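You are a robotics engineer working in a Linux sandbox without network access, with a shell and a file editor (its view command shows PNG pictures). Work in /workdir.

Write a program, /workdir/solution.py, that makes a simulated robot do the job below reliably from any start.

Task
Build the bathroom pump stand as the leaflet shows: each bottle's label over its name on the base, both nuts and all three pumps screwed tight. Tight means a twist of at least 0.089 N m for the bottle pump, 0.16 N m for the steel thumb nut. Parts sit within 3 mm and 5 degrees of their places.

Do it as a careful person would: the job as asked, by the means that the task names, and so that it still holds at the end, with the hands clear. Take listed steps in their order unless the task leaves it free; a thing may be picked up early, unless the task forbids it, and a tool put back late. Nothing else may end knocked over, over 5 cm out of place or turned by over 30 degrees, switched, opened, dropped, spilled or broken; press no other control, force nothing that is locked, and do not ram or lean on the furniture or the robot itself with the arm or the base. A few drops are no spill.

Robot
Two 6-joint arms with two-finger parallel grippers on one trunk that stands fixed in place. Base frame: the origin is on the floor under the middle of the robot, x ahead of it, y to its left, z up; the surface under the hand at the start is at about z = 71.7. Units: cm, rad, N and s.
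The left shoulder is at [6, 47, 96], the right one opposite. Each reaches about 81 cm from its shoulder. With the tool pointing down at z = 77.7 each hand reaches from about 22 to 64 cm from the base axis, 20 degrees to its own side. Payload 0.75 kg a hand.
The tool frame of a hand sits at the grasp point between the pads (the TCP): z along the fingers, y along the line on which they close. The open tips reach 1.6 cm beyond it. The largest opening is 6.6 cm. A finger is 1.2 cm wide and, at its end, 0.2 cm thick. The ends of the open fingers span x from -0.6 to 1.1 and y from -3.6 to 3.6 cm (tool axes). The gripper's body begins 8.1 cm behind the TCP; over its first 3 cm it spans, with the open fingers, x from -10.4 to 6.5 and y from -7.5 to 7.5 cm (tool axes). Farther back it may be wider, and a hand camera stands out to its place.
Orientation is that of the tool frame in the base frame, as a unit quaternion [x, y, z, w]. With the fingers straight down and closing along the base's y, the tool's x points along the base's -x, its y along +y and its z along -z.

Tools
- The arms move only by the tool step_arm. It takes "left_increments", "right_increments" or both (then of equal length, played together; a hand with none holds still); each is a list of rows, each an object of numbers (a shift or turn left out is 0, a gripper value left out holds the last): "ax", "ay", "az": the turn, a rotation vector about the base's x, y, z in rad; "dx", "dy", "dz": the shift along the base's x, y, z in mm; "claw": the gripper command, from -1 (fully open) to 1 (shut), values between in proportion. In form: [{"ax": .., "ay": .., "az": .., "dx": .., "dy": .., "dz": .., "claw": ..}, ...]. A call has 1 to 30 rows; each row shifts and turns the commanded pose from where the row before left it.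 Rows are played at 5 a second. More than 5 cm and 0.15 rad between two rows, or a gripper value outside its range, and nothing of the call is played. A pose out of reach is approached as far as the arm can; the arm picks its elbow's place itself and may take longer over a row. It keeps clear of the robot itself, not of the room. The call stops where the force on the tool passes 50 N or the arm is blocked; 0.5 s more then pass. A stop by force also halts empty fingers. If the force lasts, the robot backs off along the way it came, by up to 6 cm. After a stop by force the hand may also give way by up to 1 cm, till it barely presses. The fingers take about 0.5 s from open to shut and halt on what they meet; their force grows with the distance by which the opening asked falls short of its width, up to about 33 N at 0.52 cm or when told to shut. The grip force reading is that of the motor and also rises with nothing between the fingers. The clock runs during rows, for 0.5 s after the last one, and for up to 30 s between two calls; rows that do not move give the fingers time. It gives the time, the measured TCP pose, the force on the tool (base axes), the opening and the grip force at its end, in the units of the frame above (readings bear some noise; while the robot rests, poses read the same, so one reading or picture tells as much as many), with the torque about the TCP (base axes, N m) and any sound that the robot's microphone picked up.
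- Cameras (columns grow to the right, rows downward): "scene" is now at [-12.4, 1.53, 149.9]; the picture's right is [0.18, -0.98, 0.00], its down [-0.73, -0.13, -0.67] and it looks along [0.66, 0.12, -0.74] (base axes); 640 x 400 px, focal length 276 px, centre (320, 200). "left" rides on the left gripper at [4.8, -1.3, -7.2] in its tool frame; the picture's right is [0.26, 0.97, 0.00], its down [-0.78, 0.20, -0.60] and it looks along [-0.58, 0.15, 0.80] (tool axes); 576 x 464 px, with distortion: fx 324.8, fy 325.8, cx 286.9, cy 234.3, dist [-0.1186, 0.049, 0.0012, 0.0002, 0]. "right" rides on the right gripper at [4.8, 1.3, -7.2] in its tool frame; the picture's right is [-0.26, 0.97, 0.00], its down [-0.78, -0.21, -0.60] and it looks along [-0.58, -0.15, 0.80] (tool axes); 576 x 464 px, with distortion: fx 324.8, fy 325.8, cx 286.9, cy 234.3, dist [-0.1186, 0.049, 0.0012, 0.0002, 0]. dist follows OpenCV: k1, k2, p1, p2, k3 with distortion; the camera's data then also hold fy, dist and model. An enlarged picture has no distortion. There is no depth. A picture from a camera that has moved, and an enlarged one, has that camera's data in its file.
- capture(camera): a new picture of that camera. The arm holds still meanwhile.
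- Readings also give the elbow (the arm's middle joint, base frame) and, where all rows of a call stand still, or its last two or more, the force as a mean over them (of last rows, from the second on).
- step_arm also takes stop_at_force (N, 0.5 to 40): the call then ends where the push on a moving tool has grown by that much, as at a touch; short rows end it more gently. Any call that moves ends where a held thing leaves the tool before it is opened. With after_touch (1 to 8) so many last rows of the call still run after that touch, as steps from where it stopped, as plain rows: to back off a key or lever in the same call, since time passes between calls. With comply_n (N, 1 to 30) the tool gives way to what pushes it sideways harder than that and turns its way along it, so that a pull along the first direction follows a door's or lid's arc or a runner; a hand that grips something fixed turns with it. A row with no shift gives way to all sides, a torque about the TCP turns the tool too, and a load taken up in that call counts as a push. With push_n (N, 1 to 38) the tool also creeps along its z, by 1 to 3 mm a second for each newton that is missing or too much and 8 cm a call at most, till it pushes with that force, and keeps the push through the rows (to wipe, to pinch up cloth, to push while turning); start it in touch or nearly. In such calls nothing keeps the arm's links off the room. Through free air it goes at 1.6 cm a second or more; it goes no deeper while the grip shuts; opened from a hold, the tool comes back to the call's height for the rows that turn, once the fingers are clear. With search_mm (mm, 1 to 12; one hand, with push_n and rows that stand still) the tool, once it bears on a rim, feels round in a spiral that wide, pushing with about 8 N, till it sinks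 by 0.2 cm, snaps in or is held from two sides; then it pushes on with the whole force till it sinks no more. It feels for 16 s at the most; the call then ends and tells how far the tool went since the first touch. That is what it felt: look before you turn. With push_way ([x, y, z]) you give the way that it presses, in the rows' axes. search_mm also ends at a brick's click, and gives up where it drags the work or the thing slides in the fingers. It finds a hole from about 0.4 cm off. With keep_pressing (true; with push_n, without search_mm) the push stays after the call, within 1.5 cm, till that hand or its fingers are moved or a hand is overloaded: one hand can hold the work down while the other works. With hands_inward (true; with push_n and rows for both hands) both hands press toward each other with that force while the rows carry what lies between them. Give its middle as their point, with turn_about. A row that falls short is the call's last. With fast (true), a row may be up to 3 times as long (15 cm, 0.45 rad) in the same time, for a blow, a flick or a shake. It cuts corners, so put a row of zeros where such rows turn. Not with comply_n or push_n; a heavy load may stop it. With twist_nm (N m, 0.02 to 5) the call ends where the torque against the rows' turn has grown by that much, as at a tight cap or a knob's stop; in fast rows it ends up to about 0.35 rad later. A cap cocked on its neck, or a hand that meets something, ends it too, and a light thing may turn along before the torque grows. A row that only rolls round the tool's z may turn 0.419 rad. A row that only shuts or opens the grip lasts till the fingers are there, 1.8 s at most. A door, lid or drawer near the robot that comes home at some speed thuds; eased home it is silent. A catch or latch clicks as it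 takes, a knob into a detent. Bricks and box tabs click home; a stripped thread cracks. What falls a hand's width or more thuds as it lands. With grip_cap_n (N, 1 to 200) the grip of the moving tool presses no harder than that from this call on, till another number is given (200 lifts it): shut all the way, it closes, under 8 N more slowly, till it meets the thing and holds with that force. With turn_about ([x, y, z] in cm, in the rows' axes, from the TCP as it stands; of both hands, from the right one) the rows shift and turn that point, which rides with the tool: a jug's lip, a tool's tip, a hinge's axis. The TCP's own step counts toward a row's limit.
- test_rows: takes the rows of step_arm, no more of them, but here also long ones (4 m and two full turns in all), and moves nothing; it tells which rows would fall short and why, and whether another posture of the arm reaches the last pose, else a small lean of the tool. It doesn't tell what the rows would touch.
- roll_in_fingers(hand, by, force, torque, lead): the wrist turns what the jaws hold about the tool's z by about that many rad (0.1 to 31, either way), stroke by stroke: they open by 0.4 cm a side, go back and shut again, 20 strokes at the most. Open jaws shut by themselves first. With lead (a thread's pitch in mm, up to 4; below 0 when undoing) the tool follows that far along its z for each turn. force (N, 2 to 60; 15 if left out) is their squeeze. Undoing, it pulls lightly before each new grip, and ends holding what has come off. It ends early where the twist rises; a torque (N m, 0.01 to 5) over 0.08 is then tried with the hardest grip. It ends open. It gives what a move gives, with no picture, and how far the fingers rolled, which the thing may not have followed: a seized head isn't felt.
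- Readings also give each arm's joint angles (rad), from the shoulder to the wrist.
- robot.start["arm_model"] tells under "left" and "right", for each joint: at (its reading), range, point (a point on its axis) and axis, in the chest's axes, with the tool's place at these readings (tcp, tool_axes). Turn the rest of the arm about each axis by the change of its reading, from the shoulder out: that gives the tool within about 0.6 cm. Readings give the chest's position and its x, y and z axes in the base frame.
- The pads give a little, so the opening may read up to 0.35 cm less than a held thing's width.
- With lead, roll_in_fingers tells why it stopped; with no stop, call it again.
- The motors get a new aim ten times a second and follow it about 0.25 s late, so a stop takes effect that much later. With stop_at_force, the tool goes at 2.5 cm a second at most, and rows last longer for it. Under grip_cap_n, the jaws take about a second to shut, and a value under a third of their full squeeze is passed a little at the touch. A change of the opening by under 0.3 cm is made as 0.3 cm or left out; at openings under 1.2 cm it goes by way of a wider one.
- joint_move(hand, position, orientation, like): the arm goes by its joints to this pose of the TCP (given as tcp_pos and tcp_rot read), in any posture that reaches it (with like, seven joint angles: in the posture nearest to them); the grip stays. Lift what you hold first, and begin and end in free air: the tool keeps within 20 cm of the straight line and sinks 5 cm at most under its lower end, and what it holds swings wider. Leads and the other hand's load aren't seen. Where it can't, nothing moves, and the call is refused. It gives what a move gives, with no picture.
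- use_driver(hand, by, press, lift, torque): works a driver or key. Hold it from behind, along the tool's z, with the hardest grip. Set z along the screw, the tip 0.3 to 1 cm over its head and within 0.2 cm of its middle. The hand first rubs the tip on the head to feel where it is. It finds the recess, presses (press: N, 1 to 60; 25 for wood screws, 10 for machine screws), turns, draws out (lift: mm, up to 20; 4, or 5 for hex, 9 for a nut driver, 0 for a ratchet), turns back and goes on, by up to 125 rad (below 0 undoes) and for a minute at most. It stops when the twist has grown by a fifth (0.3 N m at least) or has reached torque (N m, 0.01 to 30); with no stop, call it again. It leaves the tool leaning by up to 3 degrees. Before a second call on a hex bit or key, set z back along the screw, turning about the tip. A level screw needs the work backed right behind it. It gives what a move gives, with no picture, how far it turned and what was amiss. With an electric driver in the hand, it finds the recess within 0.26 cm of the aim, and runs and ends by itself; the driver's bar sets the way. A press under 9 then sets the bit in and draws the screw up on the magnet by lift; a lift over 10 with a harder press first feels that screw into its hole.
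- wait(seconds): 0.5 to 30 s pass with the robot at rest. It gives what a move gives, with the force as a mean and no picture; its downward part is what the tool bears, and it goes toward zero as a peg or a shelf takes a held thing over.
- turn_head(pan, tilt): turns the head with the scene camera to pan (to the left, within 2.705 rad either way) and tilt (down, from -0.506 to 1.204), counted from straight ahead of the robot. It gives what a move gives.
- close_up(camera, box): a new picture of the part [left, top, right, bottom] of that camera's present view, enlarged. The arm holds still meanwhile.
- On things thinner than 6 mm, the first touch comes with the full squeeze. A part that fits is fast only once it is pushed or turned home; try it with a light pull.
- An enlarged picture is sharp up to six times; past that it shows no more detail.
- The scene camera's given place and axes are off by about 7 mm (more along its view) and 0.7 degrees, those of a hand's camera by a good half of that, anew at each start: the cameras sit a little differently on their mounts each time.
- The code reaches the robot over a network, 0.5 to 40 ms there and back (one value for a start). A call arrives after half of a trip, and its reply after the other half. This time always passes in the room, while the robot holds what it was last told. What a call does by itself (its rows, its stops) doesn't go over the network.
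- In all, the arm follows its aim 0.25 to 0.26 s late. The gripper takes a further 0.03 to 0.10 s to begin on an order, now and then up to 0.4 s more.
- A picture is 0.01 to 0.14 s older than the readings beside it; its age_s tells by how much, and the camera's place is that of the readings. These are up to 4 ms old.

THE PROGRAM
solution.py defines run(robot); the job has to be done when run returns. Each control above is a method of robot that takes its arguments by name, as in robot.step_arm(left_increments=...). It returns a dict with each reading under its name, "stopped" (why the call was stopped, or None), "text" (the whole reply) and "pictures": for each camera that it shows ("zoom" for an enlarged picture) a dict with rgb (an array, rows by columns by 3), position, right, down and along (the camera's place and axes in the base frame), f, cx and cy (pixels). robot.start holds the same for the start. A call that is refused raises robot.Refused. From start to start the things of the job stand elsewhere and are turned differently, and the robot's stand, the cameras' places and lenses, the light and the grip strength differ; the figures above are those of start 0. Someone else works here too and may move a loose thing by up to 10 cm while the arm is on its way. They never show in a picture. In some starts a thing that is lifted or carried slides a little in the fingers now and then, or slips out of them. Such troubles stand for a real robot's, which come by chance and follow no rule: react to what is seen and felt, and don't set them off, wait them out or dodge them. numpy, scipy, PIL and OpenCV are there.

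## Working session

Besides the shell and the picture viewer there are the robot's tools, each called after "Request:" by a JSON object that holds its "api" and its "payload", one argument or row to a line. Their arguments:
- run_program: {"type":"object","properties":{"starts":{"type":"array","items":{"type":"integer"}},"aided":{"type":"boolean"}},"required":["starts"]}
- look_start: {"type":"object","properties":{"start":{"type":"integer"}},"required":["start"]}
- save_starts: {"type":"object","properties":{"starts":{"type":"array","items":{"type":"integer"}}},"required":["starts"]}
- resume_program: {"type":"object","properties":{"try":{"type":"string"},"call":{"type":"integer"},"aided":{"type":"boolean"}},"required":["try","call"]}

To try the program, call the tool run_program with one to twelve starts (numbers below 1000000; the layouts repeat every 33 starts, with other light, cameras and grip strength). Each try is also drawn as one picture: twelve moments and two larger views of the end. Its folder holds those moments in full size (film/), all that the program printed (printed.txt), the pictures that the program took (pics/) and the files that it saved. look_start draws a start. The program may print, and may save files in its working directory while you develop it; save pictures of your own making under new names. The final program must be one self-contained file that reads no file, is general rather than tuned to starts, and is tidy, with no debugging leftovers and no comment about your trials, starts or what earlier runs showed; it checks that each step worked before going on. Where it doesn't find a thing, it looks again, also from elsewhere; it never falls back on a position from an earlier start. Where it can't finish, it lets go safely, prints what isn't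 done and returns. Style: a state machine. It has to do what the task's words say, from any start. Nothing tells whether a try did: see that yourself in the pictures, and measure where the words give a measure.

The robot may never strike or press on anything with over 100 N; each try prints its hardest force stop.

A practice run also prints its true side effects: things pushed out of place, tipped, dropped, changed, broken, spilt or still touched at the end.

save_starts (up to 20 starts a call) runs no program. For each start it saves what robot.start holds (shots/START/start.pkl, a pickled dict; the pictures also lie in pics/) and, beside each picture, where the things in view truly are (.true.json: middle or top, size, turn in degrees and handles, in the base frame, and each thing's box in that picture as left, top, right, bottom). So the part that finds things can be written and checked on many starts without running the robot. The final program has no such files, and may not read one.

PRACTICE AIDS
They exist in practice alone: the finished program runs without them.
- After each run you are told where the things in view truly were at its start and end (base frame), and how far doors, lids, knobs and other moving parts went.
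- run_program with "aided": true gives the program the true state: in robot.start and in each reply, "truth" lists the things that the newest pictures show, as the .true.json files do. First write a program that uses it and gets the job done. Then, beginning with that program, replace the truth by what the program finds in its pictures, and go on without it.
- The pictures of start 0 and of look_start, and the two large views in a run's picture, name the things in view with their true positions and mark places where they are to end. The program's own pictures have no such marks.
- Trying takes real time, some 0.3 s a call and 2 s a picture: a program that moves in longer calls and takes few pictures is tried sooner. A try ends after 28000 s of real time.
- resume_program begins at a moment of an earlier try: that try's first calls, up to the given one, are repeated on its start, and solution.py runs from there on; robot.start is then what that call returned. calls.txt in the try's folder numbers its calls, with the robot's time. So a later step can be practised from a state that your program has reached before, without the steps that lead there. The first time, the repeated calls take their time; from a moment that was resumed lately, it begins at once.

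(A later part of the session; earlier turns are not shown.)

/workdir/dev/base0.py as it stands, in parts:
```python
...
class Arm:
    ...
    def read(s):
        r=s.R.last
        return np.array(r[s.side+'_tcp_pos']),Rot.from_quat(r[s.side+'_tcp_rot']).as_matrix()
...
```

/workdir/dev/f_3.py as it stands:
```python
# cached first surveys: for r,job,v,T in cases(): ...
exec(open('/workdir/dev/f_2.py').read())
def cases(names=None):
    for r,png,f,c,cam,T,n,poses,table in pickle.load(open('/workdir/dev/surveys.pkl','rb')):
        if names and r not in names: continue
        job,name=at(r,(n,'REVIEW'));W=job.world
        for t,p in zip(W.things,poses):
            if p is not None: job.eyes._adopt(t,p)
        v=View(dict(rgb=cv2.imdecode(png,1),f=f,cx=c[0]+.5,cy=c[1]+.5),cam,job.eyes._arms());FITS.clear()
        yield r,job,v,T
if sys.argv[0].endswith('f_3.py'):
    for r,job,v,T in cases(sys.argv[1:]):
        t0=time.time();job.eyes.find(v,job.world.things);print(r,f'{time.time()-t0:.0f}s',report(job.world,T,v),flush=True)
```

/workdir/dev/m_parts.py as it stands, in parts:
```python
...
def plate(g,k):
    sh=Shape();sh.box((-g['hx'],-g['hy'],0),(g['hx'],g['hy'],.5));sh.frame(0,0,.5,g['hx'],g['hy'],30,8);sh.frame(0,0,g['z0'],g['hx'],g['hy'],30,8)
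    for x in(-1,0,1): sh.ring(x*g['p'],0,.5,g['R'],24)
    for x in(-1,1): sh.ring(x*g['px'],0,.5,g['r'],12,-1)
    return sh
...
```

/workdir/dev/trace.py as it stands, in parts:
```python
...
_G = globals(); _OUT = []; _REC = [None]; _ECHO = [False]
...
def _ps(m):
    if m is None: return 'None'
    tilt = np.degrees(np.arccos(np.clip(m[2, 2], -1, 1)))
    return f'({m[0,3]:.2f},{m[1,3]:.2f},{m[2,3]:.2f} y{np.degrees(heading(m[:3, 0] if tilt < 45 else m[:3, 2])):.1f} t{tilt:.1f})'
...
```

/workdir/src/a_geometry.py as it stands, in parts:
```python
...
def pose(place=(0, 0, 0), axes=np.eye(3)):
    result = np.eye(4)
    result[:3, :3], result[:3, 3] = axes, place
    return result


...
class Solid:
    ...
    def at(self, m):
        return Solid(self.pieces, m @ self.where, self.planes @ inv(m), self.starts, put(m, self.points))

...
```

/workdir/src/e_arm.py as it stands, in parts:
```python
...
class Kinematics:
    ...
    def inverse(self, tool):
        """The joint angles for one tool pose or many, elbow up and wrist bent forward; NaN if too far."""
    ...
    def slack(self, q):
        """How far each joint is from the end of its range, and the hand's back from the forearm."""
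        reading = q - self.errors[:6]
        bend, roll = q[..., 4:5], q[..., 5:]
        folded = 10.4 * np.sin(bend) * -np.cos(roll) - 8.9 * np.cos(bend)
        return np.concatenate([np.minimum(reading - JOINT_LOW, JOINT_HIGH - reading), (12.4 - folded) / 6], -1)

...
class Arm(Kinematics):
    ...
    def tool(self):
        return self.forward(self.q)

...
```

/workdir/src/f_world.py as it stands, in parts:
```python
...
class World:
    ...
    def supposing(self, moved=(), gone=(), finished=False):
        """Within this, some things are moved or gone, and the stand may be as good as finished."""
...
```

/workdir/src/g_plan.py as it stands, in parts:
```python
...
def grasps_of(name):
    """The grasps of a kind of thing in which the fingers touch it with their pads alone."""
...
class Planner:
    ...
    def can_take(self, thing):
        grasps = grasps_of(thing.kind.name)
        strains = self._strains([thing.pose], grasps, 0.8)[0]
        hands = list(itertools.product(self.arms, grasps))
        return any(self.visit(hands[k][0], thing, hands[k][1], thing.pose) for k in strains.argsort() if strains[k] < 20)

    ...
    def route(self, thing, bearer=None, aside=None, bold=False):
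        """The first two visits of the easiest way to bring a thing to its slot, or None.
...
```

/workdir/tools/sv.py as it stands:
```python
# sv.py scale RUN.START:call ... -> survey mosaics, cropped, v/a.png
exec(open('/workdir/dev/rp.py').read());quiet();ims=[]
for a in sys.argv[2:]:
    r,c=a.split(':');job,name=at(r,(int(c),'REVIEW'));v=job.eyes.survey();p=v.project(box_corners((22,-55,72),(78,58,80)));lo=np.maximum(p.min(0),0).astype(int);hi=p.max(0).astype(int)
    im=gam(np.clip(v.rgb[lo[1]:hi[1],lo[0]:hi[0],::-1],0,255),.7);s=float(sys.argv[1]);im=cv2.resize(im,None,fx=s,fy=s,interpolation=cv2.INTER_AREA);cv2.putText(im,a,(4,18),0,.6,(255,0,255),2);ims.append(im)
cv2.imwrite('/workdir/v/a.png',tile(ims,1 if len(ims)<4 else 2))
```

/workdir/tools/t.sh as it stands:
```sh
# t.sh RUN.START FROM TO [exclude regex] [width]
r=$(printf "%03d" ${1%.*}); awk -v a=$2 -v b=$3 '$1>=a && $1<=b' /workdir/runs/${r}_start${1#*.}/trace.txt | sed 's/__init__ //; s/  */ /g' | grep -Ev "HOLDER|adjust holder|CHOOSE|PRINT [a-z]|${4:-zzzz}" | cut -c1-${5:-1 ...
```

```bash
cd /workdir && cat src/e_arm.py
```

```text
# ---------------------------------------------------------------------------------------------
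# The arms
# ---------------------------------------------------------------------------------------------

UPPER_ARM, FOREARM, HAND_LENGTH = np.array([5.955, 0.0, 30.0]), 30.0, 19.976
JOINT_LOW = np.array([-1.6, -1.3, 0.4, -2.8, 0.22, -2.95])
JOINT_HIGH = np.array([1.9, 1.19, 2.8, 2.8, 2.12, 2.95])
# How far each joint gives way to the weight on it, and how far friction keeps it behind its command.
SAG = np.array([0.0, 0.0093, 0.014, 0.04, 0.03, 0.0])
FRICTION = np.array([0.0045, 0.0025, 0.002, 0.001, 0.0, 0.005])
FRICTION_BY_WEIGHT = np.array([0.0, 0.0057, 0.006, 0.012, 0.0, 0.0])
FLEX = rad([0.0, 0.08, 0.33, 1.0, 0.6, 0.0])
# An arm's errors: its joints' offsets, its camera's place, its mounting, and how much it flexes.
ERROR_SPREAD = np.r_[0.02, 0.012, 0.012, 0.05, 0.05, 0.05, 0.3, 0.3, 0.6, 0.005, 0.005, 0.005,
                     0.4, 0.4, 0.3, 0.005, 0.005, 0.3]
FULL_OPENING = 6.6


def weight_on_joints(q):
    """How strongly the arm's own weight turns each joint."""
    pitch = q[1] + q[2]
    s, c = np.sin(pitch), np.cos(pitch)
    elbow = s + 0.2 * (s * np.cos(q[4]) + c * np.cos(q[3]) * np.sin(q[4]))
    return np.array([0, 1.35 * np.sin(q[1] + 0.196) + elbow, elbow, -0.2 * s * np.sin(q[3]) * np.sin(q[4]),
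                     0.2 * (c * np.sin(q[4]) + s * np.cos(q[3]) * np.cos(q[4])), 0])


class Kinematics:
    """One arm's geometry, and the errors between its readings and where it truly is."""

    def __init__(self, side, start):
        self.side, self.sign = side, -1 if side == "left" else 1
        self.shoulder = np.round(start["chest position"], 1) + (6, -47 * self.sign, 0)
        self.mount = inv(self.tool_reading(start)) @ camera_pose(start["pictures"][side])
        self.set_errors(np.zeros(len(ERROR_SPREAD)))

    def set_errors(self, errors):
        self.errors = errors
        self.root = pose(self.shoulder) @ from_vector(np.r_[errors[12:17], 0])
        self.camera_mount = self.mount @ from_vector(errors[6:12])

    def tool_reading(self, reply):
        axes = Rotation.from_quat(reply[self.side + "_tcp_rot"]).as_matrix()
        return pose(reply[self.side + "_tcp_pos"], axes)

    def frames(self, q, root=None):
        """The poses of shoulder, elbow, wrist and tool."""
        upper = (self.root if root is None else root) @ turn_z(self.sign * q[0]) @ turn_y(q[1])
        elbow = upper @ pose(UPPER_ARM) @ turn_y(q[2])
        wrist = elbow @ shift(z=FOREARM) @ turn_z(self.sign * q[3]) @ turn_y(q[4])
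        return upper, elbow, wrist, wrist @ turn_z(self.sign * q[5]) @ shift(z=HAND_LENGTH)

    def forward(self, q):
        return self.frames(q)[3]

    def nominal(self, reading):
        """The tool's pose as the robot itself reckons it."""
        return self.frames(reading, pose(self.shoulder))[3]

    def jacobian(self, q):
        """The tool's nudge for a turn of each joint."""
        upper, elbow, wrist, tool = self.frames(q)
        axes = np.array([self.sign * UP, upper[:3, 1], elbow[:3, 1], self.sign * elbow[:3, 2], wrist[:3, 1],
                         self.sign * wrist[:3, 2]])
        places = np.array([m[:3, 3] for m in (upper, upper, elbow, wrist, wrist, wrist)])
        return np.c_[np.cross(axes, tool[:3, 3] - places), axes].T

    def joint_reading(self, reply):
        """The joint angles that agree best with all readings of a reply."""
        q = np.delete(reply[self.side + "_joint angles"], 2)
        trust = np.array([0.05, 0.05, 0.05, 0.6, 0.6, 0.6])
        slope = trust[:, None] * self.jacobian(q)
        gap = trust * difference(self.tool_reading(reply), self.nominal(q))
        return q + np.linalg.solve(slope.T @ slope + np.eye(6), slope.T @ gap)

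    def inverse(self, tool):
        """The joint angles for one tool pose or many, elbow up and wrist bent forward; NaN if too far."""
        tool = inv(self.root) @ tool
        x, y, z = np.moveaxis(tool[..., :3, 3] - HAND_LENGTH * tool[..., :3, 2], -1, 0)
        length, bend = norm(UPPER_ARM), np.arctan2(UPPER_ARM[0], UPPER_ARM[2])
        cosine = (x * x + y * y + z * z - length ** 2 - FOREARM ** 2) / (2 * length * FOREARM)
        elbow, waist = np.arccos(np.where(np.abs(cosine) < 1, cosine, np.nan)), np.arctan2(y, x)
        lean = np.arctan2(np.hypot(x, y), z) - np.arctan2(FOREARM * np.sin(elbow), length + FOREARM * cosine)
        cw, sw, cp, sp = (f(angle)[..., None] for angle in (waist, lean + elbow) for f in (np.cos, np.sin))
        outward, w1 = cw * tool[..., 0, :3] + sw * tool[..., 1, :3], cw * tool[..., 1, :3] - sw * tool[..., 0, :3]
        w0, w2 = cp * outward - sp * tool[..., 2, :3], sp * outward + cp * tool[..., 2, :3]
        return np.stack([self.sign * waist, lean - bend, elbow + bend, self.sign * np.arctan2(w1[..., 2], w0[..., 2]),
                         np.arccos(np.clip(w2[..., 2], -1, 1)), self.sign * np.arctan2(w2[..., 1], -w2[..., 0])], -1)

    def offsets(self, reading):
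        return self.errors[:6] + FLEX * (1 + self.errors[17]) * weight_on_joints(reading)

    def true_joints(self, reading):
        return reading + self.offsets(reading)

    def reading_for(self, q):
        return q - self.offsets(q - self.errors[:6])

    def camera(self, q):
        return self.forward(q) @ self.camera_mount

    def slack(self, q):
        """How far each joint is from the end of its range, and the hand's back from the forearm."""
        reading = q - self.errors[:6]
        bend, roll = q[..., 4:5], q[..., 5:]
        folded = 10.4 * np.sin(bend) * -np.cos(roll) - 8.9 * np.cos(bend)
        return np.concatenate([np.minimum(reading - JOINT_LOW, JOINT_HIGH - reading), (12.4 - folded) / 6], -1)

    def strain(self, q, play=0.03):
        """The cost of postures: infinite where a joint has less play left than this."""
        slack = np.nan_to_num(self.slack(q), nan=-1.0)
        cost = (np.clip(1 - slack / 0.25, 0, 1) ** 2).sum(-1) + np.abs(q) @ (0, 0, 0, 0.2, 0, 0.05)
        return np.where((slack > play).all(-1), cost, np.inf)

    def solve(self, tool):
        """The true joint angles for a tool pose within the joints' ranges, or None."""
        q = self.inverse(tool)
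        return q if (self.slack(q) > 0).all() else None


class Mishap(Exception):
    """A step didn't go as planned."""


class Arm(Kinematics):
    """Moves one arm along joint paths, making up for its sag and friction."""

    def __init__(self, rig, side):
        super().__init__(side, rig.reply)
        self.rig, self.load, self.idle_torque = rig, None, None
        self.forget_command()

    @property
    def reading(self):
        return self.joint_reading(self.rig.reply)

    @property
    def q(self):
        return self.true_joints(self.reading)

    @property
    def tool(self):
        return self.forward(self.q)

    @property
    def opening(self):
        return self.rig.reply[self.side + "_gripper_width"]

    @property
    def holds(self):
        return self.load is not None and self.opening > max(0.06, 0.6 * self.load.grasp.width - 0.15)

    @staticmethod
    def command_for(goal, step):
        """The command that brings the joints to rest at this reading, at the end of this step."""
        weight = weight_on_joints(goal)
        lead = np.sign(step) * (np.abs(step) > 2e-4) * (FRICTION + FRICTION_BY_WEIGHT * np.abs(weight))
        return goal - SAG * weight + lead

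    def forget_command(self, push=(0, 0, 0)):
        """Takes the command from the readings, after the robot has set it by itself while pushing this way."""
        self.goal = self.reading
        self.aim = self.command_for(self.goal, np.linalg.lstsq(self.jacobian(self.goal), np.r_[push, 0, 0, 0])[0])

    def take_stock(self):
        """With nothing touching the hand, learns from where the joints rest where the command stands."""
        lag, self.goal = self.goal - self.reading, self.reading
        distance = norm(self.jacobian(self.goal)[:3] @ lag)
        self.aim = self.aim - lag / max(1.0, distance / 1.6)
        if distance > 2.4:
            raise Mishap("the hand is held back")

    def rows(self, path, fast=False):
        rows, (longest, widest) = [], (14.0, 0.43) if fast else (4.7, 0.14)
        for q in path:
            goal = self.reading_for(q)
            aim = self.command_for(goal, goal - self.goal)
            change = difference(self.nominal(aim), self.nominal(self.aim))
            count = int(max(norm(change[:3]) / longest, norm(change[3:]) / widest)) + 1
            tools = [self.nominal(a) for a in np.linspace(self.aim, aim, count + 1)]
            for before, after in zip(tools, tools[1:]):
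                numbers = difference(after, before) * (10, 10, 10, 1, 1, 1)
                rows.append(dict(zip(("dx", "dy", "dz", "ax", "ay", "az"), numbers.tolist())))
            self.goal, self.aim = goal, aim
        return rows

    def play(self, rows, **options):
        for first in range(0, len(rows), 30):
            reply = self.rig.call("step_arm", **{self.side + "_increments": rows[first:first + 30]}, **options)
            if reply["stopped"] or "out of reach" in reply["text"]:
                self.forget_command()
                if reply["stopped"] or len(rows) > 1:
                    raise Mishap(reply["stopped"] or "out of reach")

    def follow(self, path, free=True, fast=False, rest=1, **options):
        """Runs through a list of true joint angles; free tells that nothing touches the hand."""
        if fast:
            options["fast"] = True
        self.play(self.rows(path, fast) + [{"dx": 0.0}] * rest, **options)
        if free:
            self.take_stock()

    def sweep(self, a, b, length=4.0, angle=0.13):
        """Joint angles from a (left out) to b, so close that the tool moves little between them."""
        tools = [self.forward(q) for q in np.linspace(a, b, 5)]
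        changes = np.array([difference(m, n) for m, n in zip(tools, tools[1:])])
        count = int(4 * max(norm(changes[:, :3], axis=1).max() / length, norm(changes[:, 3:], axis=1).max() / angle))
        return list(np.linspace(a, b, count + 2)[1:])

    def glide(self, postures):
        """Moves swiftly through these postures, easing off at each."""
        path = []
        for a, b in zip(postures, postures[1:]):
            count = len(self.sweep(a, b, 6.0 if self.load else 8.0, 0.28 if self.load else 0.38)) + 2
            pace = np.minimum(np.minimum(np.arange(count), np.arange(count)[::-1]) + 1, 3)
            path += list(a + np.outer(np.cumsum(pace) / pace.sum(), b - a))
        self.follow(path, fast=True)

    def passable(self, path):
        """Tells for each posture of a path whether it follows smoothly, and strains no joint's range anew."""
        smooth = np.abs(np.diff(path, axis=0, prepend=path[:1])).max(1) < 0.5
        return smooth & (self.slack(path) > np.minimum(self.slack(path[0]), 0) - 0.025).all(1)

    def line(self, a, b, length=1.0):
        """Joint angles that take the tool straight from pose a (left out) to b."""
        change = difference(b, a)
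        count = int(max(norm(change[:3]) / length, norm(change[3:]) / 0.1)) + 1
        path = self.inverse(np.array([nudged(a, change * k / count) for k in range(count + 1)]))
        if not self.passable(path).all():
            raise Mishap("the arm has no straight way to its aim")
        return list(path[1:])

    def fine_step(self, q, held, target, leeway):
        """Joint angles near q that bring the frame held in the hand to its target.

        The waist and the elbow stick and slip, so they are left out where the leeway (a nudge)
        allows it.
        """
        for joints in ([3, 4], [3, 4, 5], [1, 3, 4], [1, 3, 4, 5], [0, 1, 3, 4, 5], list(range(6))):
            result = q.copy()
            for _ in range(3):
                tool = self.forward(result)
                slope = self.jacobian(result)
                slope[:3] += np.cross(slope[3:].T, tool[:3, :3] @ held[:3, 3]).T
                miss = difference(target, tool @ held)
                result[joints] += np.linalg.lstsq(slope[:, joints] / leeway[:, None], miss / leeway)[0]
            if (np.abs(difference(target, self.forward(result) @ held)) < leeway).all():
                break
        if np.abs(result - q).max() > 0.5:
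            raise Mishap("the arm has no way to its aim")
        return result

    def steer(self, held, target, leeway, tolerance, tries):
        """In free air, corrects the arm till the held frame is sideways within the tolerance; gives its miss."""
        miss, stalled = difference(target, self.tool @ held), 0.0
        for _ in range(tries):
            if norm(miss[:2]) < tolerance and (np.abs(miss[2:]) < leeway[2:]).all():
                break
            step = self.fine_step(self.q, held, target, leeway) - self.q
            step[4] *= 0.5 if abs(step[4]) < 0.006 else 1
            self.follow(self.sweep(self.q, self.q + step, 1.2))
            miss = difference(target, self.tool @ held)
            stalled += miss[:3]
            if norm(stalled) > 2.4:
                raise Mishap("the hand is held back")
        return miss

    def press(self, held, target, leeway, length=0.4):
        """Leads the held frame toward a target that it may not get to; gives where it got."""
        start = self.true_joints(self.goal)
        self.follow(self.sweep(start, self.fine_step(start, held, target, leeway), length), free=False)
        return self.tool @ held

    def relax(self):
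        """Stops pressing, so that the hand won't jump when it lets go."""
        self.goal = self.reading
        self.follow([self.q], free=False, rest=0)

    def set_opening(self, width, **options):
        self.play([{"claw": float(np.clip(1 - 2 * width / FULL_OPENING, -1, 1))}], **options)

    def twist(self, held, angle):
        """Turns the held frame clockwise about its z axis; gives the torque that then acts against it."""
        q = self.true_joints(self.goal)
        start = self.forward(q) @ held
        targets = np.array([start @ turn_z(-step) for step in np.linspace(0, angle, int(abs(angle) / 0.41) + 2)[1:]])
        path = self.inverse(targets @ inv(held))
        if not (self.slack(path) > -0.07).all():
            raise Mishap("the hand can't turn that far")
        if abs(held[2, 2]) > 0.998:
            leeway = np.array([0.01, 0.01, 0.1, 0.06, 0.06, 0.01])
            path = [self.fine_step(np.r_[q[:3], exact[3:]], held, target, leeway) for exact, target in zip(path, targets)]
        self.follow(path, free=False, fast=True, rest=0)
        return -np.dot(self.rig.reply[self.side + "_wrist_torque"], self.tool_reading(self.rig.reply)[:3, 2])

    def feel_idling(self):
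        """In free air, learns the torque that the wrist reads from its own friction."""
        way = max((1, -1), key=lambda w: self.slack(self.q + (0, 0, 0, 0, 0, 0.4 * w * self.sign))[5:].min())
        self.idle_torque = np.mean([abs(self.twist(turn_x(PI), way * angle)) for angle in [0.1] * 4 + [-0.1] * 4])

    def parts(self, q, opening):
        """The solids of fingers, palm and forearm."""
        _, elbow, _, tool = self.frames(q)
        return [fingers_solid(round(opening, 1)).at(tool), PALM.at(tool), FOREARM_SOLID.at(elbow)]


class Rig:
    """The robot, its last readings and its two arms."""

    def __init__(self, robot):
        self.robot, self.reply = robot, robot.start
        self.arms = [Arm(self, "left"), Arm(self, "right")]

    def call(self, name, **arguments):
        reply = getattr(self.robot, name)(**arguments)
        if "left_tcp_pos" in reply:
            self.reply = reply
        return reply


class Calibration:
    """Finds the errors of both arms, and the base's pose, from hand-camera sights of the base."""

    BASE_SPREAD = np.array([1.5, 1.5, 1.5, 0.03])
    SIGHT_FLOOR = np.diag(np.square([0.03, 0.03, 0.03, 0.0015, 0.0015, 0.0015]))

    def __init__(self, arms, base):
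        self.arms, self.first_base, self.base = list(arms), base, base
        self.sights, self.state = [], np.zeros(4 + 2 * len(ERROR_SPREAD))

    def sight(self, arm, reading, view, fit):
        """A fit as the base's pose in the camera, with the matrix that weighs its error."""
        axes = np.kron(np.eye(2), fit.pose[:3, :3])
        covariance = 4 * np.linalg.inv(axes.T @ fit.information @ axes + 0.1 * np.eye(6)) + self.SIGHT_FLOOR
        weight = np.linalg.cholesky(np.linalg.inv(covariance)).T
        return arm, reading, inv(view.camera) @ fit.pose, weight

    def _adopt(self, state):
        x, y, z, yaw = state[:4] * self.BASE_SPREAD
        self.state, self.base = state, nudged(self.first_base, np.array([x, y, z, 0, 0, yaw]))
        for arm, errors in zip(self.arms, state[4:].reshape(2, -1)):
            arm.set_errors(errors * ERROR_SPREAD)

    def misfits(self):
        return np.array([weight @ to_vector(inv(arm.camera(arm.true_joints(reading)) @ seen) @ self.base)
                         for arm, reading, seen, weight in self.sights])

    def update(self):
        def residuals(state):
            self._adopt(state)
            misfits = self.misfits()
            return np.r_[(misfits / (1 + (misfits ** 2).sum(1, keepdims=True) / 16) ** 0.4).ravel(), state]

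        self._adopt(least_squares(residuals, self.state, method="lm", xtol=1e-4, ftol=1e-4).x)
```

```bash
cd /workdir && cat > /tmp/a.py <<'E'
exec(open('/workdir/dev/f_4.py').read()); _G['_dump']=lambda j:0; _ECHO[0]=False
job,name=at('45.27',(261,'CHOOSE'))
W=job.world
for t in W.things: print(t.name,_ps(t.pose))
import inspect
print(job.planner.can_take(W.plate))
why(job,W.plate)
E
python3 /tmp/a.py 2>&1 | tail -40; grep -n "def why" -A22 dev/*.py | head -40
```

```text
leaflet (78.50,15.12,72.29 y-80.5 t0.0)
holder (55.95,-30.65,72.32 y106.7 t0.6)
base (45.27,5.93,72.30 y125.4 t0.0)
body wash bottle (41.66,11.03,73.10 y125.4 t0.0)
conditioner bottle (45.27,5.93,73.10 y125.4 t0.0)
shampoo bottle (48.89,0.83,73.10 y125.4 t0.0)
plate (61.67,7.34,73.73 y84.5 t0.2)
nut (54.24,-9.83,72.20 y0.0 t0.1)
nut (39.66,-41.84,72.23 y0.0 t0.1)
pump (39.50,-26.00,73.83 y-140.1 t89.8)
pump (34.75,-38.90,73.82 y-61.2 t89.9)
pump (61.65,-38.33,74.16 y120.7 t86.1)
False
dev/rp.py:46:def why(job,t,v=0):
dev/rp.py-47-    P,W=job.planner,job.world;G=grasps_of(t.kind.name);hands=list(itertools.product(P.arms,G));c=P._strains([t.pose],G,.8)[0];names={id(x.solid):x.name for x in W.things};names[id(W.deck)]='deck';names[id(W.rest)]='rest';C=collections.Counter();best=(-9,)
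dev/rp.py-48-    for k in np.flatnonzero(np.isfinite(c)):
dev/rp.py-49-        A,g=hands[k];T=t.pose@g.tool;q=A.inverse(T);op=g.width+.8;fl=min(W.table,t.solid.low[2])
dev/rp.py-50-        r=min([(p.gap(o,2)-m,n,names[id(o)]) for p,m,n in zip(A.parts(q,op),(0,.6,.8),'fpa') for o in W.solids()]+[(p.low[2]-m-fl,n,'table') for p,m,n in zip(A.parts(q,op),(0,.6,.8),'fpa')])
dev/rp.py-51-        if r[0]<TIGHT: k=r[1]+':'+r[2];best=max(best,(round(float(r[0]),2),)+r[1:])
dev/rp.py-52-        elif not P.way_out(A,T,op,W.solids(),fl): k='empty'
dev/rp.py-53-        elif not P.visit(A,t,g,t.pose): k='loaded'
dev/rp.py-54-        else: k='ok'
dev/rp.py-55-        C[k]+=1
dev/rp.py-56-        if v: print(A.side,g.width,g.tool[:3,3],T[:3,2],T[:3,0],k,round(r[0],2))
dev/rp.py-57-    return dict(C),best
--
dev/tw.py:22:def why(P,W,t):
dev/tw.py-23-    G=grasps_of(t.kind.name);hands=list(itertools.product(P.arms,G));c=P._strains([t.pose],G,.8)[0];names={id(x.solid):x.name for x in W.things};names[id(W.deck)]='deck';names[id(W.rest)]='rest';C=collections.Counter();best=(-9,)
dev/tw.py-24-    for k in np.flatnonzero(np.isfinite(c)):
dev/tw.py-25-        A,g=hands[k];T=t.pose@g.tool;q=A.inverse(T);op=g.width+.8;fl=min(W.table,t.solid.low[2])
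dev/tw.py-26-        r=min([(p.gap(o,2)-m,n,names[id(o)]) for p,m,n in zip(A.parts(q,op),(0,.6,.8),'fpa') for o in W.solids()]+[(p.low[2]-m-fl,n,'table') for p,m,n in zip(A.parts(q,op),(0,.6,.8),'fpa')])
dev/tw.py-27-        if r[0]<TIGHT: C[r[1]+':'+r[2]]+=1;best=max(best,(round(float(r[0]),2),)+r[1:])
dev/tw.py-28-        elif not P.way_out(A,T,op,W.solids(),fl): C['empty']+=1
dev/tw.py-29-        elif not P.visit(A,t,g,t.pose): C['loaded']+=1
dev/tw.py-30-        else: C['ok']+=1
dev/tw.py-31-    return dict(C),best
```

```bash
cd /workdir && cat > /tmp/a.py <<'E'
exec(open('/workdir/dev/f_4.py').read()); _G['_dump']=lambda j:0; _ECHO[0]=False
job,name=at('45.27',(261,'CHOOSE'))
W=job.world
print(why(job,W.plate,1))
with W.supposing(gone=W.bottles):
    print(why(job,W.plate,1))
print(W.rest.low,W.rest.high)
E
python3 /tmp/a.py 2>&1 | tail -60; sh tools/t.sh 45.25 300 730 'fit<|lower|twist|steer|press|find |see_stand' 170 | tail -120
```

```text
({}, (-9,))
({}, (-9,))
[57.57 -2.52 72.13] [65.77 17.2  73.76]
 508 690 route nut1 bold r w2.4 t0 o2.2 c0.1 @37,-12 -> r w2.4 t0 o2.2 c0.1 @37,-12 cpu20
 508 690 GRASP nut1
 511 724 adjust nut1 True (37.04,-11.95,71.15 y-90.0 t0.2) 
 518 731 set_opening right 0.0 -> 2.35 grip32.4 
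 519 734 CARRY nut1
 520 734 see_load (37.12,-11.84,74.61 y-89.6 t0.3) open2.35 
 522 735 see_load (36.96,-12.05,74.34 y-89.9 t0.3) open2.35 
 522 735 SET_DOWN nut1
 526 740 RELEASE nut1
 529 743 EXAMINE nut1
 533 747 examine nut1 (37.06,-11.94,71.12 y-90.0 t0.0) w0.00 frontTrue 
 533 747 route nut1 None cpu20
 533 747 blockers nut1: [] 
 533 747 route nut1 bold r w2.4 t0 o2.2 c0.1 @37,-12 -> r w2.4 t0 o2.2 c0.1 @37,-12 cpu20
 533 747 GRASP nut1
 536 780 adjust nut1 True (37.09,-11.93,71.15 y-90.0 t0.2) 
 541 787 set_opening right 0.0 -> 2.35 grip32.5 
 542 789 CARRY nut1
 543 789 see_load (37.34,-11.67,74.41 y-89.9 t1.1) open2.35 
 545 790 see_load (36.90,-12.16,74.17 y-89.9 t0.6) open2.35 
 545 790 SET_DOWN nut1
 548 794 RELEASE nut1
 551 797 EXAMINE nut1
 555 801 examine nut1 (37.10,-11.86,71.14 y-90.0 t0.0) w0.00 frontTrue 
 555 801 route nut1 None cpu19
 555 801 blockers nut1: [] 
 555 801 route nut1 bold r w2.4 t0 o2.2 c0.2 @37,-12 -> r w2.4 t0 o2.2 c0.1 @37,-12 cpu20
 555 801 GRASP nut1
 558 834 adjust nut1 True (37.11,-11.88,71.17 y-90.0 t0.2) 
 565 842 set_opening right 0.0 -> 2.35 grip31.8 
 566 845 CARRY nut1
 567 845 see_load (37.08,-12.01,76.37 y-90.2 t0.1) open2.35 
 569 846 see_load (36.99,-12.00,74.18 y-90.0 t0.4) open2.35 
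 569 846 SET_DOWN nut1
 572 850 RELEASE nut1
 575 853 EXAMINE nut1
 579 857 examine nut1 (37.28,-11.60,71.14 y-90.0 t0.0) w0.00 frontTrue 
 579 857 route nut1 None cpu19
 579 857 blockers nut1: [] 
 579 857 route nut1 bold r w2.4 t0 o2.2 c0.2 @37,-12 -> r w2.4 t0 o2.2 c0.1 @37,-12 cpu19
 579 857 GRASP nut1
 582 891 adjust nut1 True (37.27,-11.61,71.17 y-90.0 t0.2) 
 586 896 set_opening right 0.0 -> 2.35 grip32.0 
 587 898 CARRY nut1
 588 898 see_load (37.18,-11.62,76.39 y-90.0 t0.1) open2.35 
 590 899 see_load (37.04,-11.88,74.40 y-89.8 t0.2) open2.35 
 590 899 SET_DOWN nut1
 594 904 RELEASE nut1
 597 907 EXAMINE nut1
 601 912 examine nut1 (37.14,-11.87,71.11 y-90.0 t0.0) w0.00 frontTrue 
 601 912 route nut1 None cpu19
 601 912 blockers nut1: [] 
 601 912 route nut1 bold r w2.4 t0 o2.2 c0.1 @37,-12 -> r w2.4 t0 o2.2 c0.1 @37,-12 cpu19
 601 912 GRASP nut1
 604 945 adjust nut1 True (37.16,-11.86,71.14 y-90.0 t0.2) 
 609 951 set_opening right 0.0 -> 2.35 grip32.4 
 610 953 CARRY nut1
 611 953 see_load (37.27,-11.77,74.51 y-89.6 t0.6) open2.35 
 613 954 see_load (36.90,-11.97,74.23 y-89.8 t0.5) open2.35 
 613 954 SET_DOWN nut1
 616 958 RELEASE nut1
 619 961 EXAMINE nut1
 623 965 examine nut1 (37.19,-11.81,71.13 y-90.0 t0.0) w0.00 frontTrue 
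 623 965 blockers nut1: [] 
 623 965 blockers nut1: [] 
 624 969 REVIEW -
 631 969 fit_mounted nut1 None 
 631 969 EXAMINE nut1
 635 977 examine nut1 None w0.00 frontTrue 
 635 977 !! EXAMINE nut1 Mishap("the nut isn't where it was thought") @ examine
 635 977 RECOVER nut1
 636 981 REVIEW nut1
 643 981 fit_mounted nut1 None 
 643 981 EXAMINE nut1
 647 990 examine nut1 None w0.00 frontTrue 
 647 990 !! EXAMINE nut1 Mishap("the nut isn't where it was thought") @ examine
 647 990 RECOVER nut1
 648 995 REVIEW nut1
 655 995 fit_mounted nut1 None 
 655 995 EXPLORE nut1
 655 995 RECOVER nut1
 655 995 REVIEW nut1
 662 995 fit_mounted nut1 None 
 662 995 EXAMINE nut1
 666 1004 examine nut1 (37.20,-11.82,71.14 y0.0 t0.1) w0.00 frontTrue 
 666 1004 blockers nut1: [] 
 666 1004 blockers nut1: [] 
 667 1007 REVIEW -
 674 1007 fit_mounted nut1 None 
 674 1007 EXAMINE nut1
 678 1015 examine nut1 None w0.00 frontTrue 
 678 1015 !! EXAMINE nut1 Mishap("the nut isn't where it was thought") @ examine
 678 1015 RECOVER nut1
 679 1019 REVIEW nut1
 686 1019 fit_mounted nut1 None 
 686 1019 EXAMINE nut1
 690 1028 examine nut1 None w0.00 frontTrue 
 690 1028 !! EXAMINE nut1 Mishap("the nut isn't where it was thought") @ examine
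 690 1028 RECOVER nut1
 691 1033 REVIEW nut1
 698 1033 fit_mounted nut1 None 
 698 1033 EXPLORE nut1
 700 1038 EXPLORE nut1
 703 1046 EXPLORE nut1
 705 1048 EXPLORE nut1
 707 1052 EXPLORE nut1
 710 1059 EXPLORE nut1
 712 1062 EXPLORE nut1
 714 1066 EXPLORE nut1
 717 1072 EXPLORE nut1
 717 1072 RECOVER nut1
 718 1076 REVIEW nut1
 725 1076 fit_mounted nut1 None 
 725 1076 EXAMINE nut1
 729 1082 examine nut1 (37.20,-11.84,71.16 y0.0 t0.1) w0.00 frontTrue 
 729 1082 blockers nut1: [] 
 729 1082 blockers nut1: [] 
 729 1082 GIVE_UP -
 729 1082 FINISH -
 730 1086 PRINT Not done: the nut isn't in place; the pump isn't in place; the pump isn't in place; the pump isn't in place
```

```bash
cd /workdir && sh tools/t.sh 45.25 280 505 'fit<|lower|twist|steer|press|find |see_load|set_open' 170 | cut -c1-150 | head -70; cat > /tmp/a.py <<'E'
exec(open('/workdir/dev/f_4.py').read()); _G['_dump']=lambda j:0; _ECHO[0]=False
job,name=at('45.27',(261,'CHOOSE'))
W=job.world;P=job.planner
for A in P.arms:
  print(A.side,np.degrees(A.errors[:6]))
  best=[]
  for g in grasps_of('plate'):
    T=W.plate.pose@g.tool;q=A.inverse(T)
    best.append((np.nan_to_num(A.slack(q),nan=-9).min(),g.tool[:3,3],T[:3,2],q))
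  best.sort(key=lambda b:-b[0])
  for b in best[:6]: print(b)
E
python3 /tmp/a.py 2>&1 | tail -60
```

```text
 285 385 RELEASE nut0
 290 388 see_stand (38.09,7.21,71.14 y-133.8 t0.0) drift[0.08 0.03 0.02] -0.16 
 290 388 fit_mounted nut0 (11.61,-0.01,13.04 y0.0 t0.5) 
 290 388 GRIP nut0
 290 388 stroke nut0 r w2.4 t0 o1.4 c0.0 slot12 [-0. 5.8] for [6.28] 
 294 392 see_stand (38.11,7.15,71.12 y-133.6 t0.0) drift[ 0.11 -0.02 -0. ] 0.02 
 294 392 fit_mounted nut0 (11.63,-0.08,13.13 y0.0 t0.3) 
 307 403 TURN nut0
 314 411 screw 5.80 False total 5.8 tight False idle 0.076 
 321 419 TURN nut0
 332 429 screw 5.15 True total 11.0 tight False idle 0.076 
 337 432 see_stand (37.74,7.09,71.12 y-132.5 t0.0) drift[0.07 0.01 0. ] 0.00 
 337 432 fit_mounted nut0 (11.61,-0.02,12.89 y92.6 t0.8) 
 337 432 GRIP nut0
 337 432 stroke nut0 r w2.4 t0 o1.4 c0.0 slot12 [-0.2 5.6] for [6.28] 
 340 436 see_stand (37.77,7.15,71.12 y-132.5 t0.0) drift[0.08 0.07 0. ] 0.01 
 340 436 fit_mounted nut0 (11.65,-0.03,12.94 y92.6 t0.5) 
 345 442 TURN nut0
 358 453 screw 5.60 False total 16.6 tight False idle 0.076 
 363 459 TURN nut0
 370 467 screw 5.60 False total 22.1 tight False idle 0.076 
 374 472 TURN nut0
 385 482 screw 5.60 False total 27.7 tight False idle 0.076 
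 392 490 TURN nut0
 400 498 screw 5.60 False total 33.3 tight False idle 0.076 
 405 504 TURN nut0
 433 525 screw 4.48 True total 37.8 tight True idle 0.076 
 438 528 see_stand (37.70,7.08,71.13 y-132.7 t0.0) drift[0.09 0.03 0. ] -0.01 
 438 528 fit_mounted nut0 (11.63,-0.01,12.50 y-7.5 t0.9) 
 438 528 REVIEW nut0
 444 528 route nut1 None cpu15
 444 528 blockers nut1: [] 
 444 528 route nut1 bold r w2.4 t0 o2.2 c0.1 @42,-41 -> r w2.4 t0 o2.2 c0.1 @37,-12 cpu16
 444 528 GRASP nut1
 447 563 adjust nut1 True (42.44,-41.18,71.14 y-0.0 t0.2) 
 451 570 CARRY nut1
 454 573 SET_DOWN nut1
 458 577 RELEASE nut1
 461 581 EXAMINE nut1
 465 584 examine nut1 (37.12,-11.92,71.13 y-90.0 t0.0) w0.00 frontTrue 
 465 584 route nut1 None cpu18
 465 584 blockers nut1: [] 
 465 584 route nut1 bold r w2.4 t0 o2.2 c0.1 @37,-12 -> r w2.4 t0 o2.2 c0.1 @37,-12 cpu19
 465 584 GRASP nut1
 468 617 adjust nut1 True (37.13,-11.89,71.16 y-90.0 t0.2) 
 474 625 CARRY nut1
 477 626 SET_DOWN nut1
 480 630 RELEASE nut1
 483 633 EXAMINE nut1
 487 637 examine nut1 (36.93,-11.93,71.13 y-90.0 t0.0) w0.00 frontTrue 
 487 637 route nut1 None cpu17
 487 637 blockers nut1: [] 
 487 637 route nut1 bold r w2.4 t0 o2.2 c0.2 @37,-12 -> r w2.4 t0 o2.2 c0.1 @37,-12 cpu17
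 487 637 GRASP nut1
 490 670 adjust nut1 True (36.94,-11.91,71.16 y-90.0 t0.2) 
 495 678 CARRY nut1
 498 679 SET_DOWN nut1
 501 683 RELEASE nut1
 504 686 EXAMINE nut1
left [ 0.54  0.32 -0.42  0.96 -2.92  1.83]
(np.float64(0.03729747221080748), array([5.93, 0.15, 0.82]), array([ 0.18, -0.52, -0.84]), array([ 0.42,  1.16,  0.81,  0.57,  0.84, -1.64]))
(np.float64(0.03513808863932133), array([6.54, 0.06, 0.48]), array([ 0.18, -0.52, -0.84]), array([0.41, 1.16, 0.82, 0.58, 0.84, 1.49]))
(np.float64(0.011887816556575892), array([6.46, 0.09, 0.61]), array([ 0.23, -0.28, -0.93]), array([0.49, 1.18, 0.7 , 0.18, 0.93, 1.85]))
(np.float64(0.0029634901093766874), array([6.06, 0.15, 0.82]), array([ 0.13, -0.69, -0.72]), array([ 0.35,  1.19,  0.82,  0.88,  0.89, -1.91]))
(np.float64(0.0008327196669404291), array([5.79, 0.14, 0.78]), array([ 0.23, -0.28, -0.93]), array([ 0.5 ,  1.19,  0.67,  0.17,  0.94, -1.28]))
(np.float64(-0.007308208439661623), array([6.58, 0.03, 0.37]), array([ 0.13, -0.69, -0.72]), array([0.35, 1.2 , 0.82, 0.88, 0.89, 1.22]))
right [ 0.63 -0.02 -0.08 -4.74  0.8  -1.05]
(np.float64(-9.0), array([-0.48,  0.  ,  1.3 ]), array([ 0.07,  0.66, -0.74]), array([0.64,  nan,  nan,  nan,  nan,  nan]))
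(np.float64(-9.0), array([-0.25,  0.  ,  1.38]), array([ 0.05,  0.5 , -0.87]), array([0.68,  nan,  nan,  nan,  nan,  nan]))
(np.float64(-9.0), array([0.05, 0.  , 1.4 ]), array([ 0.03,  0.26, -0.97]), array([0.73,  nan,  nan,  nan,  nan,  nan]))
(np.float64(-9.0), array([0.35, 0.  , 1.35]), array([ 0., -0., -1.]), array([0.78,  nan,  nan,  nan,  nan,  nan]))
(np.float64(-9.0), array([0.62, 0.  , 1.22]), array([-0.02, -0.26, -0.97]), array([0.82,  nan,  nan,  nan,  nan,  nan]))
(np.float64(-9.0), array([0.85, 0.  , 1.03]), array([-0.04, -0.5 , -0.87]), array([0.85,  nan,  nan,  nan,  nan,  nan]))
```

View /workdir/runs/045_start25/film.png

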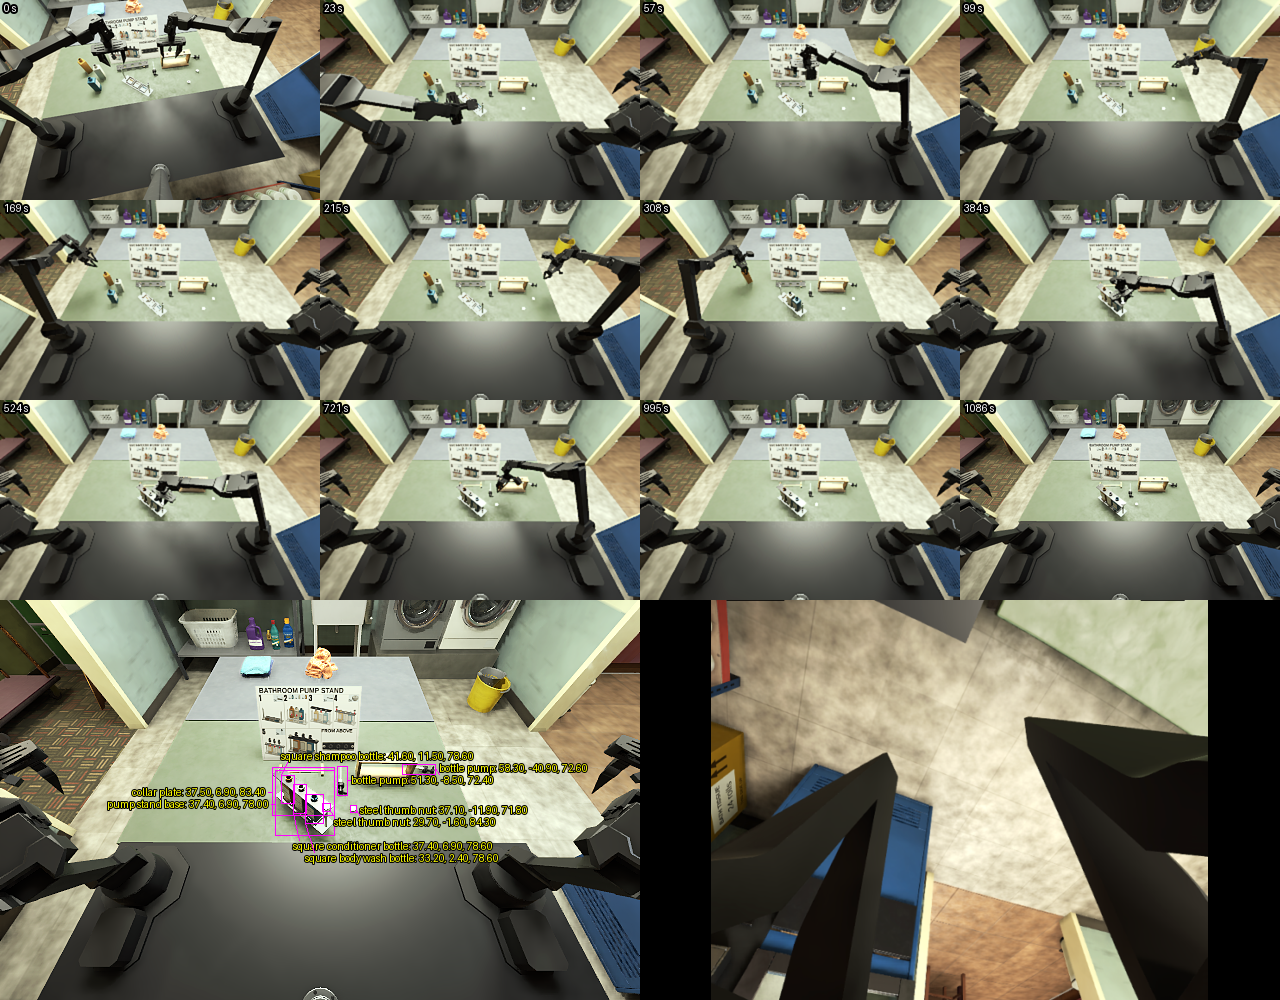

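```bash
cd /workdir && cat > /tmp/a.py <<'E'
exec(open('/workdir/dev/f_4.py').read()); _G['_dump']=lambda j:0; _ECHO[0]=False
job,name=at('45.25',(465,'CHOOSE'))
W=job.world;P=job.planner
for t in W.things: print(t.name,_ps(t.pose))
t=W.nuts[1]
old=P.visit;LOG=[]
def v(arm,thing,grasp,where,slot=None,bold=False):
    r=old(arm,thing,grasp,where,slot,bold);LOG.append((arm.side,tuple(where[:2,3].round().tolist()),r is not None));return r
P.visit=v
print(P.route(t))
print(collections.Counter(LOG).most_common(30))
for row in W.bare.reshape(W.grid_shape)[::-1]: print(''.join('.#'[int(not x)] for x in row[::-1]))
E
python3 /tmp/a.py 2>&1 | tail -60; cat dev/p_1.py; sed -n 1,21p dev/tw.py; nproc; free -g
```

```text
leaflet (72.51,5.31,71.50 y-90.4 t0.4)
holder (54.35,-25.38,71.20 y88.9 t0.1)
base (37.59,7.05,71.12 y-132.7 t0.0)
body wash bottle (33.35,2.46,71.92 y-132.7 t0.0)
conditioner bottle (37.59,7.05,71.92 y-132.7 t0.0)
shampoo bottle (41.83,11.64,71.92 y-132.7 t0.0)
plate (37.59,7.05,83.12 y-132.7 t0.0)
nut (29.71,-1.47,83.63 y-140.2 t0.0)
nut (37.12,-11.92,71.13 y-90.0 t0.0)
pump (48.81,-7.62,72.66 y177.2 t90.1)
pump (63.14,-31.74,72.65 y-111.1 t89.6)
pump (56.90,-43.05,72.52 y-110.1 t89.1)
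None
[(('right', (29.0, -8.0), False), 223), (('right', (33.0, -8.0), False), 169), (('left', (29.0, -8.0), False), 140), (('right', (37.0, -12.0), True), 127), (('left', (45.0, 0.0), False), 108), (('left', (33.0, -8.0), False), 108), (('left', (45.0, 16.0), True), 104), (('right', (41.0, -4.0), False), 104), (('right', (37.0, -12.0), False), 100), (('left', (41.0, -4.0), False), 96), (('right', (37.0, -8.0), False), 94), (('left', (37.0, -8.0), False), 84), (('left', (49.0, 0.0), False), 80), (('left', (29.0, -12.0), False), 76), (('right', (29.0, 12.0), False), 72), (('left', (37.0, -12.0), False), 45), (('left', (33.0, -12.0), False), 40), (('right', (29.0, 16.0), False), 32), (('left', (29.0, -16.0), False), 32), (('right', (49.0, 4.0), False), 32), (('right', (33.0, -16.0), True), 28), (('right', (29.0, -12.0), False), 26), (('right', (33.0, -12.0), False), 25), (('right', (29.0, -16.0), False), 24), (('right', (45.0, 0.0), False), 23), (('right', (33.0, -16.0), False), 21), (('left', (41.0, -12.0), False), 20), (('right', (29.0, -16.0), True), 17), (('left', (33.0, -16.0), False), 16), (('right', (45.0, 0.0), True), 16)]
...................#########################......................
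....................#######################.......................
....................#######################.......................
....................#######################.......................
....................#######################.......................
....................#######################.......................
.....................######################.......................
....................####################################..........
.....................#####################.#############..........
..........................................##############..........
.........................#...#######......#...........##..........
.........................#.....##.##......#############.##........
.........................############.....#############.#.........
........................##.....##.##..#...############............
.........................#............#...###########.............
......................................#...###########.............
..........................##..........#.........#..#..............
..........................###.........#...........................
.........................#####........#...........................
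..........................#####........................#..........
...........................#####..................................
............................#####.................................
.............................#####................................
..............................#####...............................
...............................#####..............................
................................####..............................
.................................##...............................
...................................#..............................
##................................................................
####.................#...........................................#
##################################################################
exec(open('/workdir/dev/tw.py').read())

for s in map(int,sys.argv[1:]):
    rig,W,P,T=truth_world(s);print('start',s,'bare',W.bare.sum())
    for group in W.steps:
        todo=[t for t in group if t.pose is not None];stuck=[]
        while todo:
            c=sorted([t for t in todo if t not in stuck],key=lambda t:norm(t.pose[:3,3]-W.base.pose[:3,3]))
            if not c: print('  STUCK',[(t.name,t.pose[:3,3].round()) for t in todo]);
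            if not c:
                for t in todo: t.lose()
                break
            t=c[0];t0=time.time();r=P.route(t);dt=time.time()-t0
            if not r: stuck.append(t);print(f'   no route {t.name} {t.pose[:2,3].round()} {dt:.1f}s',why(P,W,t));continue
            stuck=[];t.moves+=1
            if dt>15 or r[0].cost>3 or r[1].cost>3 or '-v' in os.environ.get('V',''): print(f'   {t.name}: {desc(r[0])} -> {desc(r[1])} {dt:.1f}s')
            if r[1].slot is None and t.moves<4: t.set_pose(r[1].where);continue
            if r[1].slot is None: print('  LOOP');todo.remove(t);continue
            W.mount(t,r[1].slot);todo.remove(t)
            if t.kind.name in('nut','pump'):
                t0=time.time();k=P.stroke(t,*((1.9,np.arange(24)*PI/12,2.4,0) if t.kind.name=='nut' else(2.4,[PI/2,-PI/2],3.,1.6)))
                lean=k and np.degrees(np.arccos(-k[0].grasp.tool[2,2]))
                if not k or lean>1: print('   stroke',t.name,k and(desc(k[0]),k[1:]),round(time.time()-t0,1))
                if t.kind.name=='pump': W.mount(t,shift(t.slot[0,3],0,PUMP_SEAT))
    print('  moves',[t.moves for t in W.parts])
__name__='x';exec(open('/workdir/dev/sv.py').read())
class FR:
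    def __init__(s,st): s.start=st
def truth_world(s):
    V,T,L=survey(s);rig=Rig(FR(L[0][2]));rig.reply=[r for n,kw,r in L if 'left_tcp_pos' in r][-1];W=World(rig.arms[0].shoulder[2]);B=foot(T['base'][0]);W.table=B[2,3];W.base.set_pose(B)
    for t,k in((W.leaflet,'leaf'),(W.plate,'pl')):
        if k in T: t.set_pose(foot(T[k][0]))
    W.rest=REST.solid.at(W.plate.pose@shift(z=-REST_HEIGHT))
    def tilted(t,h): return pose(t['centre'])@turn_z(rad(t['yaw']))@turn_y(rad(t['tilt']))@shift(z=-h/2)
    t=T['hold'][0];W.holder.set_pose(tilted(t,10.7))
    for b,k in zip(W.bottles,('bw','co','sh')): b.set_pose(tilted(T[k][0],13.4))
    for b,t in zip(W.nuts,T['nut']): b.set_pose(foot(t))
    for b,t in zip(W.pumps,T['pu']): b.set_pose(pump_truth(t))
    v=mosaic(s)[0];P=W.grid+(0,0,W.table);sh=v.shows(P,W.solids());c=v.look_up(P,W.solids());g=c/c.sum(1,keepdims=True)
    mid=norm(P[sh]-B[:3,3],axis=1)<25;W.bare[sh]=norm(g-np.median(g[mid],0),axis=1)<.025
    for t in W.parts:
        if t.solid: W.bare|=t.solid.distance(P+(0,0,.5))<3
    return rig,W,Planner(rig.arms,W),T
def desc(v):
    if v is None: return '-'
    z=(v.where@v.grasp.tool)[:3,2];return f"{v.arm.side[0]} w{v.grasp.width:.1f} t{np.degrees(np.arccos(-z[2])):.0f} o{v.opening-v.grasp.width:.1f} c{v.cost:.1f}"+('' if v.slot is not None else f" @{v.where[0,3]:.0f},{v.where[1,3]:.0f}")
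2
               total        used        free      shared  buff/cache   available
Mem:               3           0           3           0           0           3
Swap:              0           0           0
```

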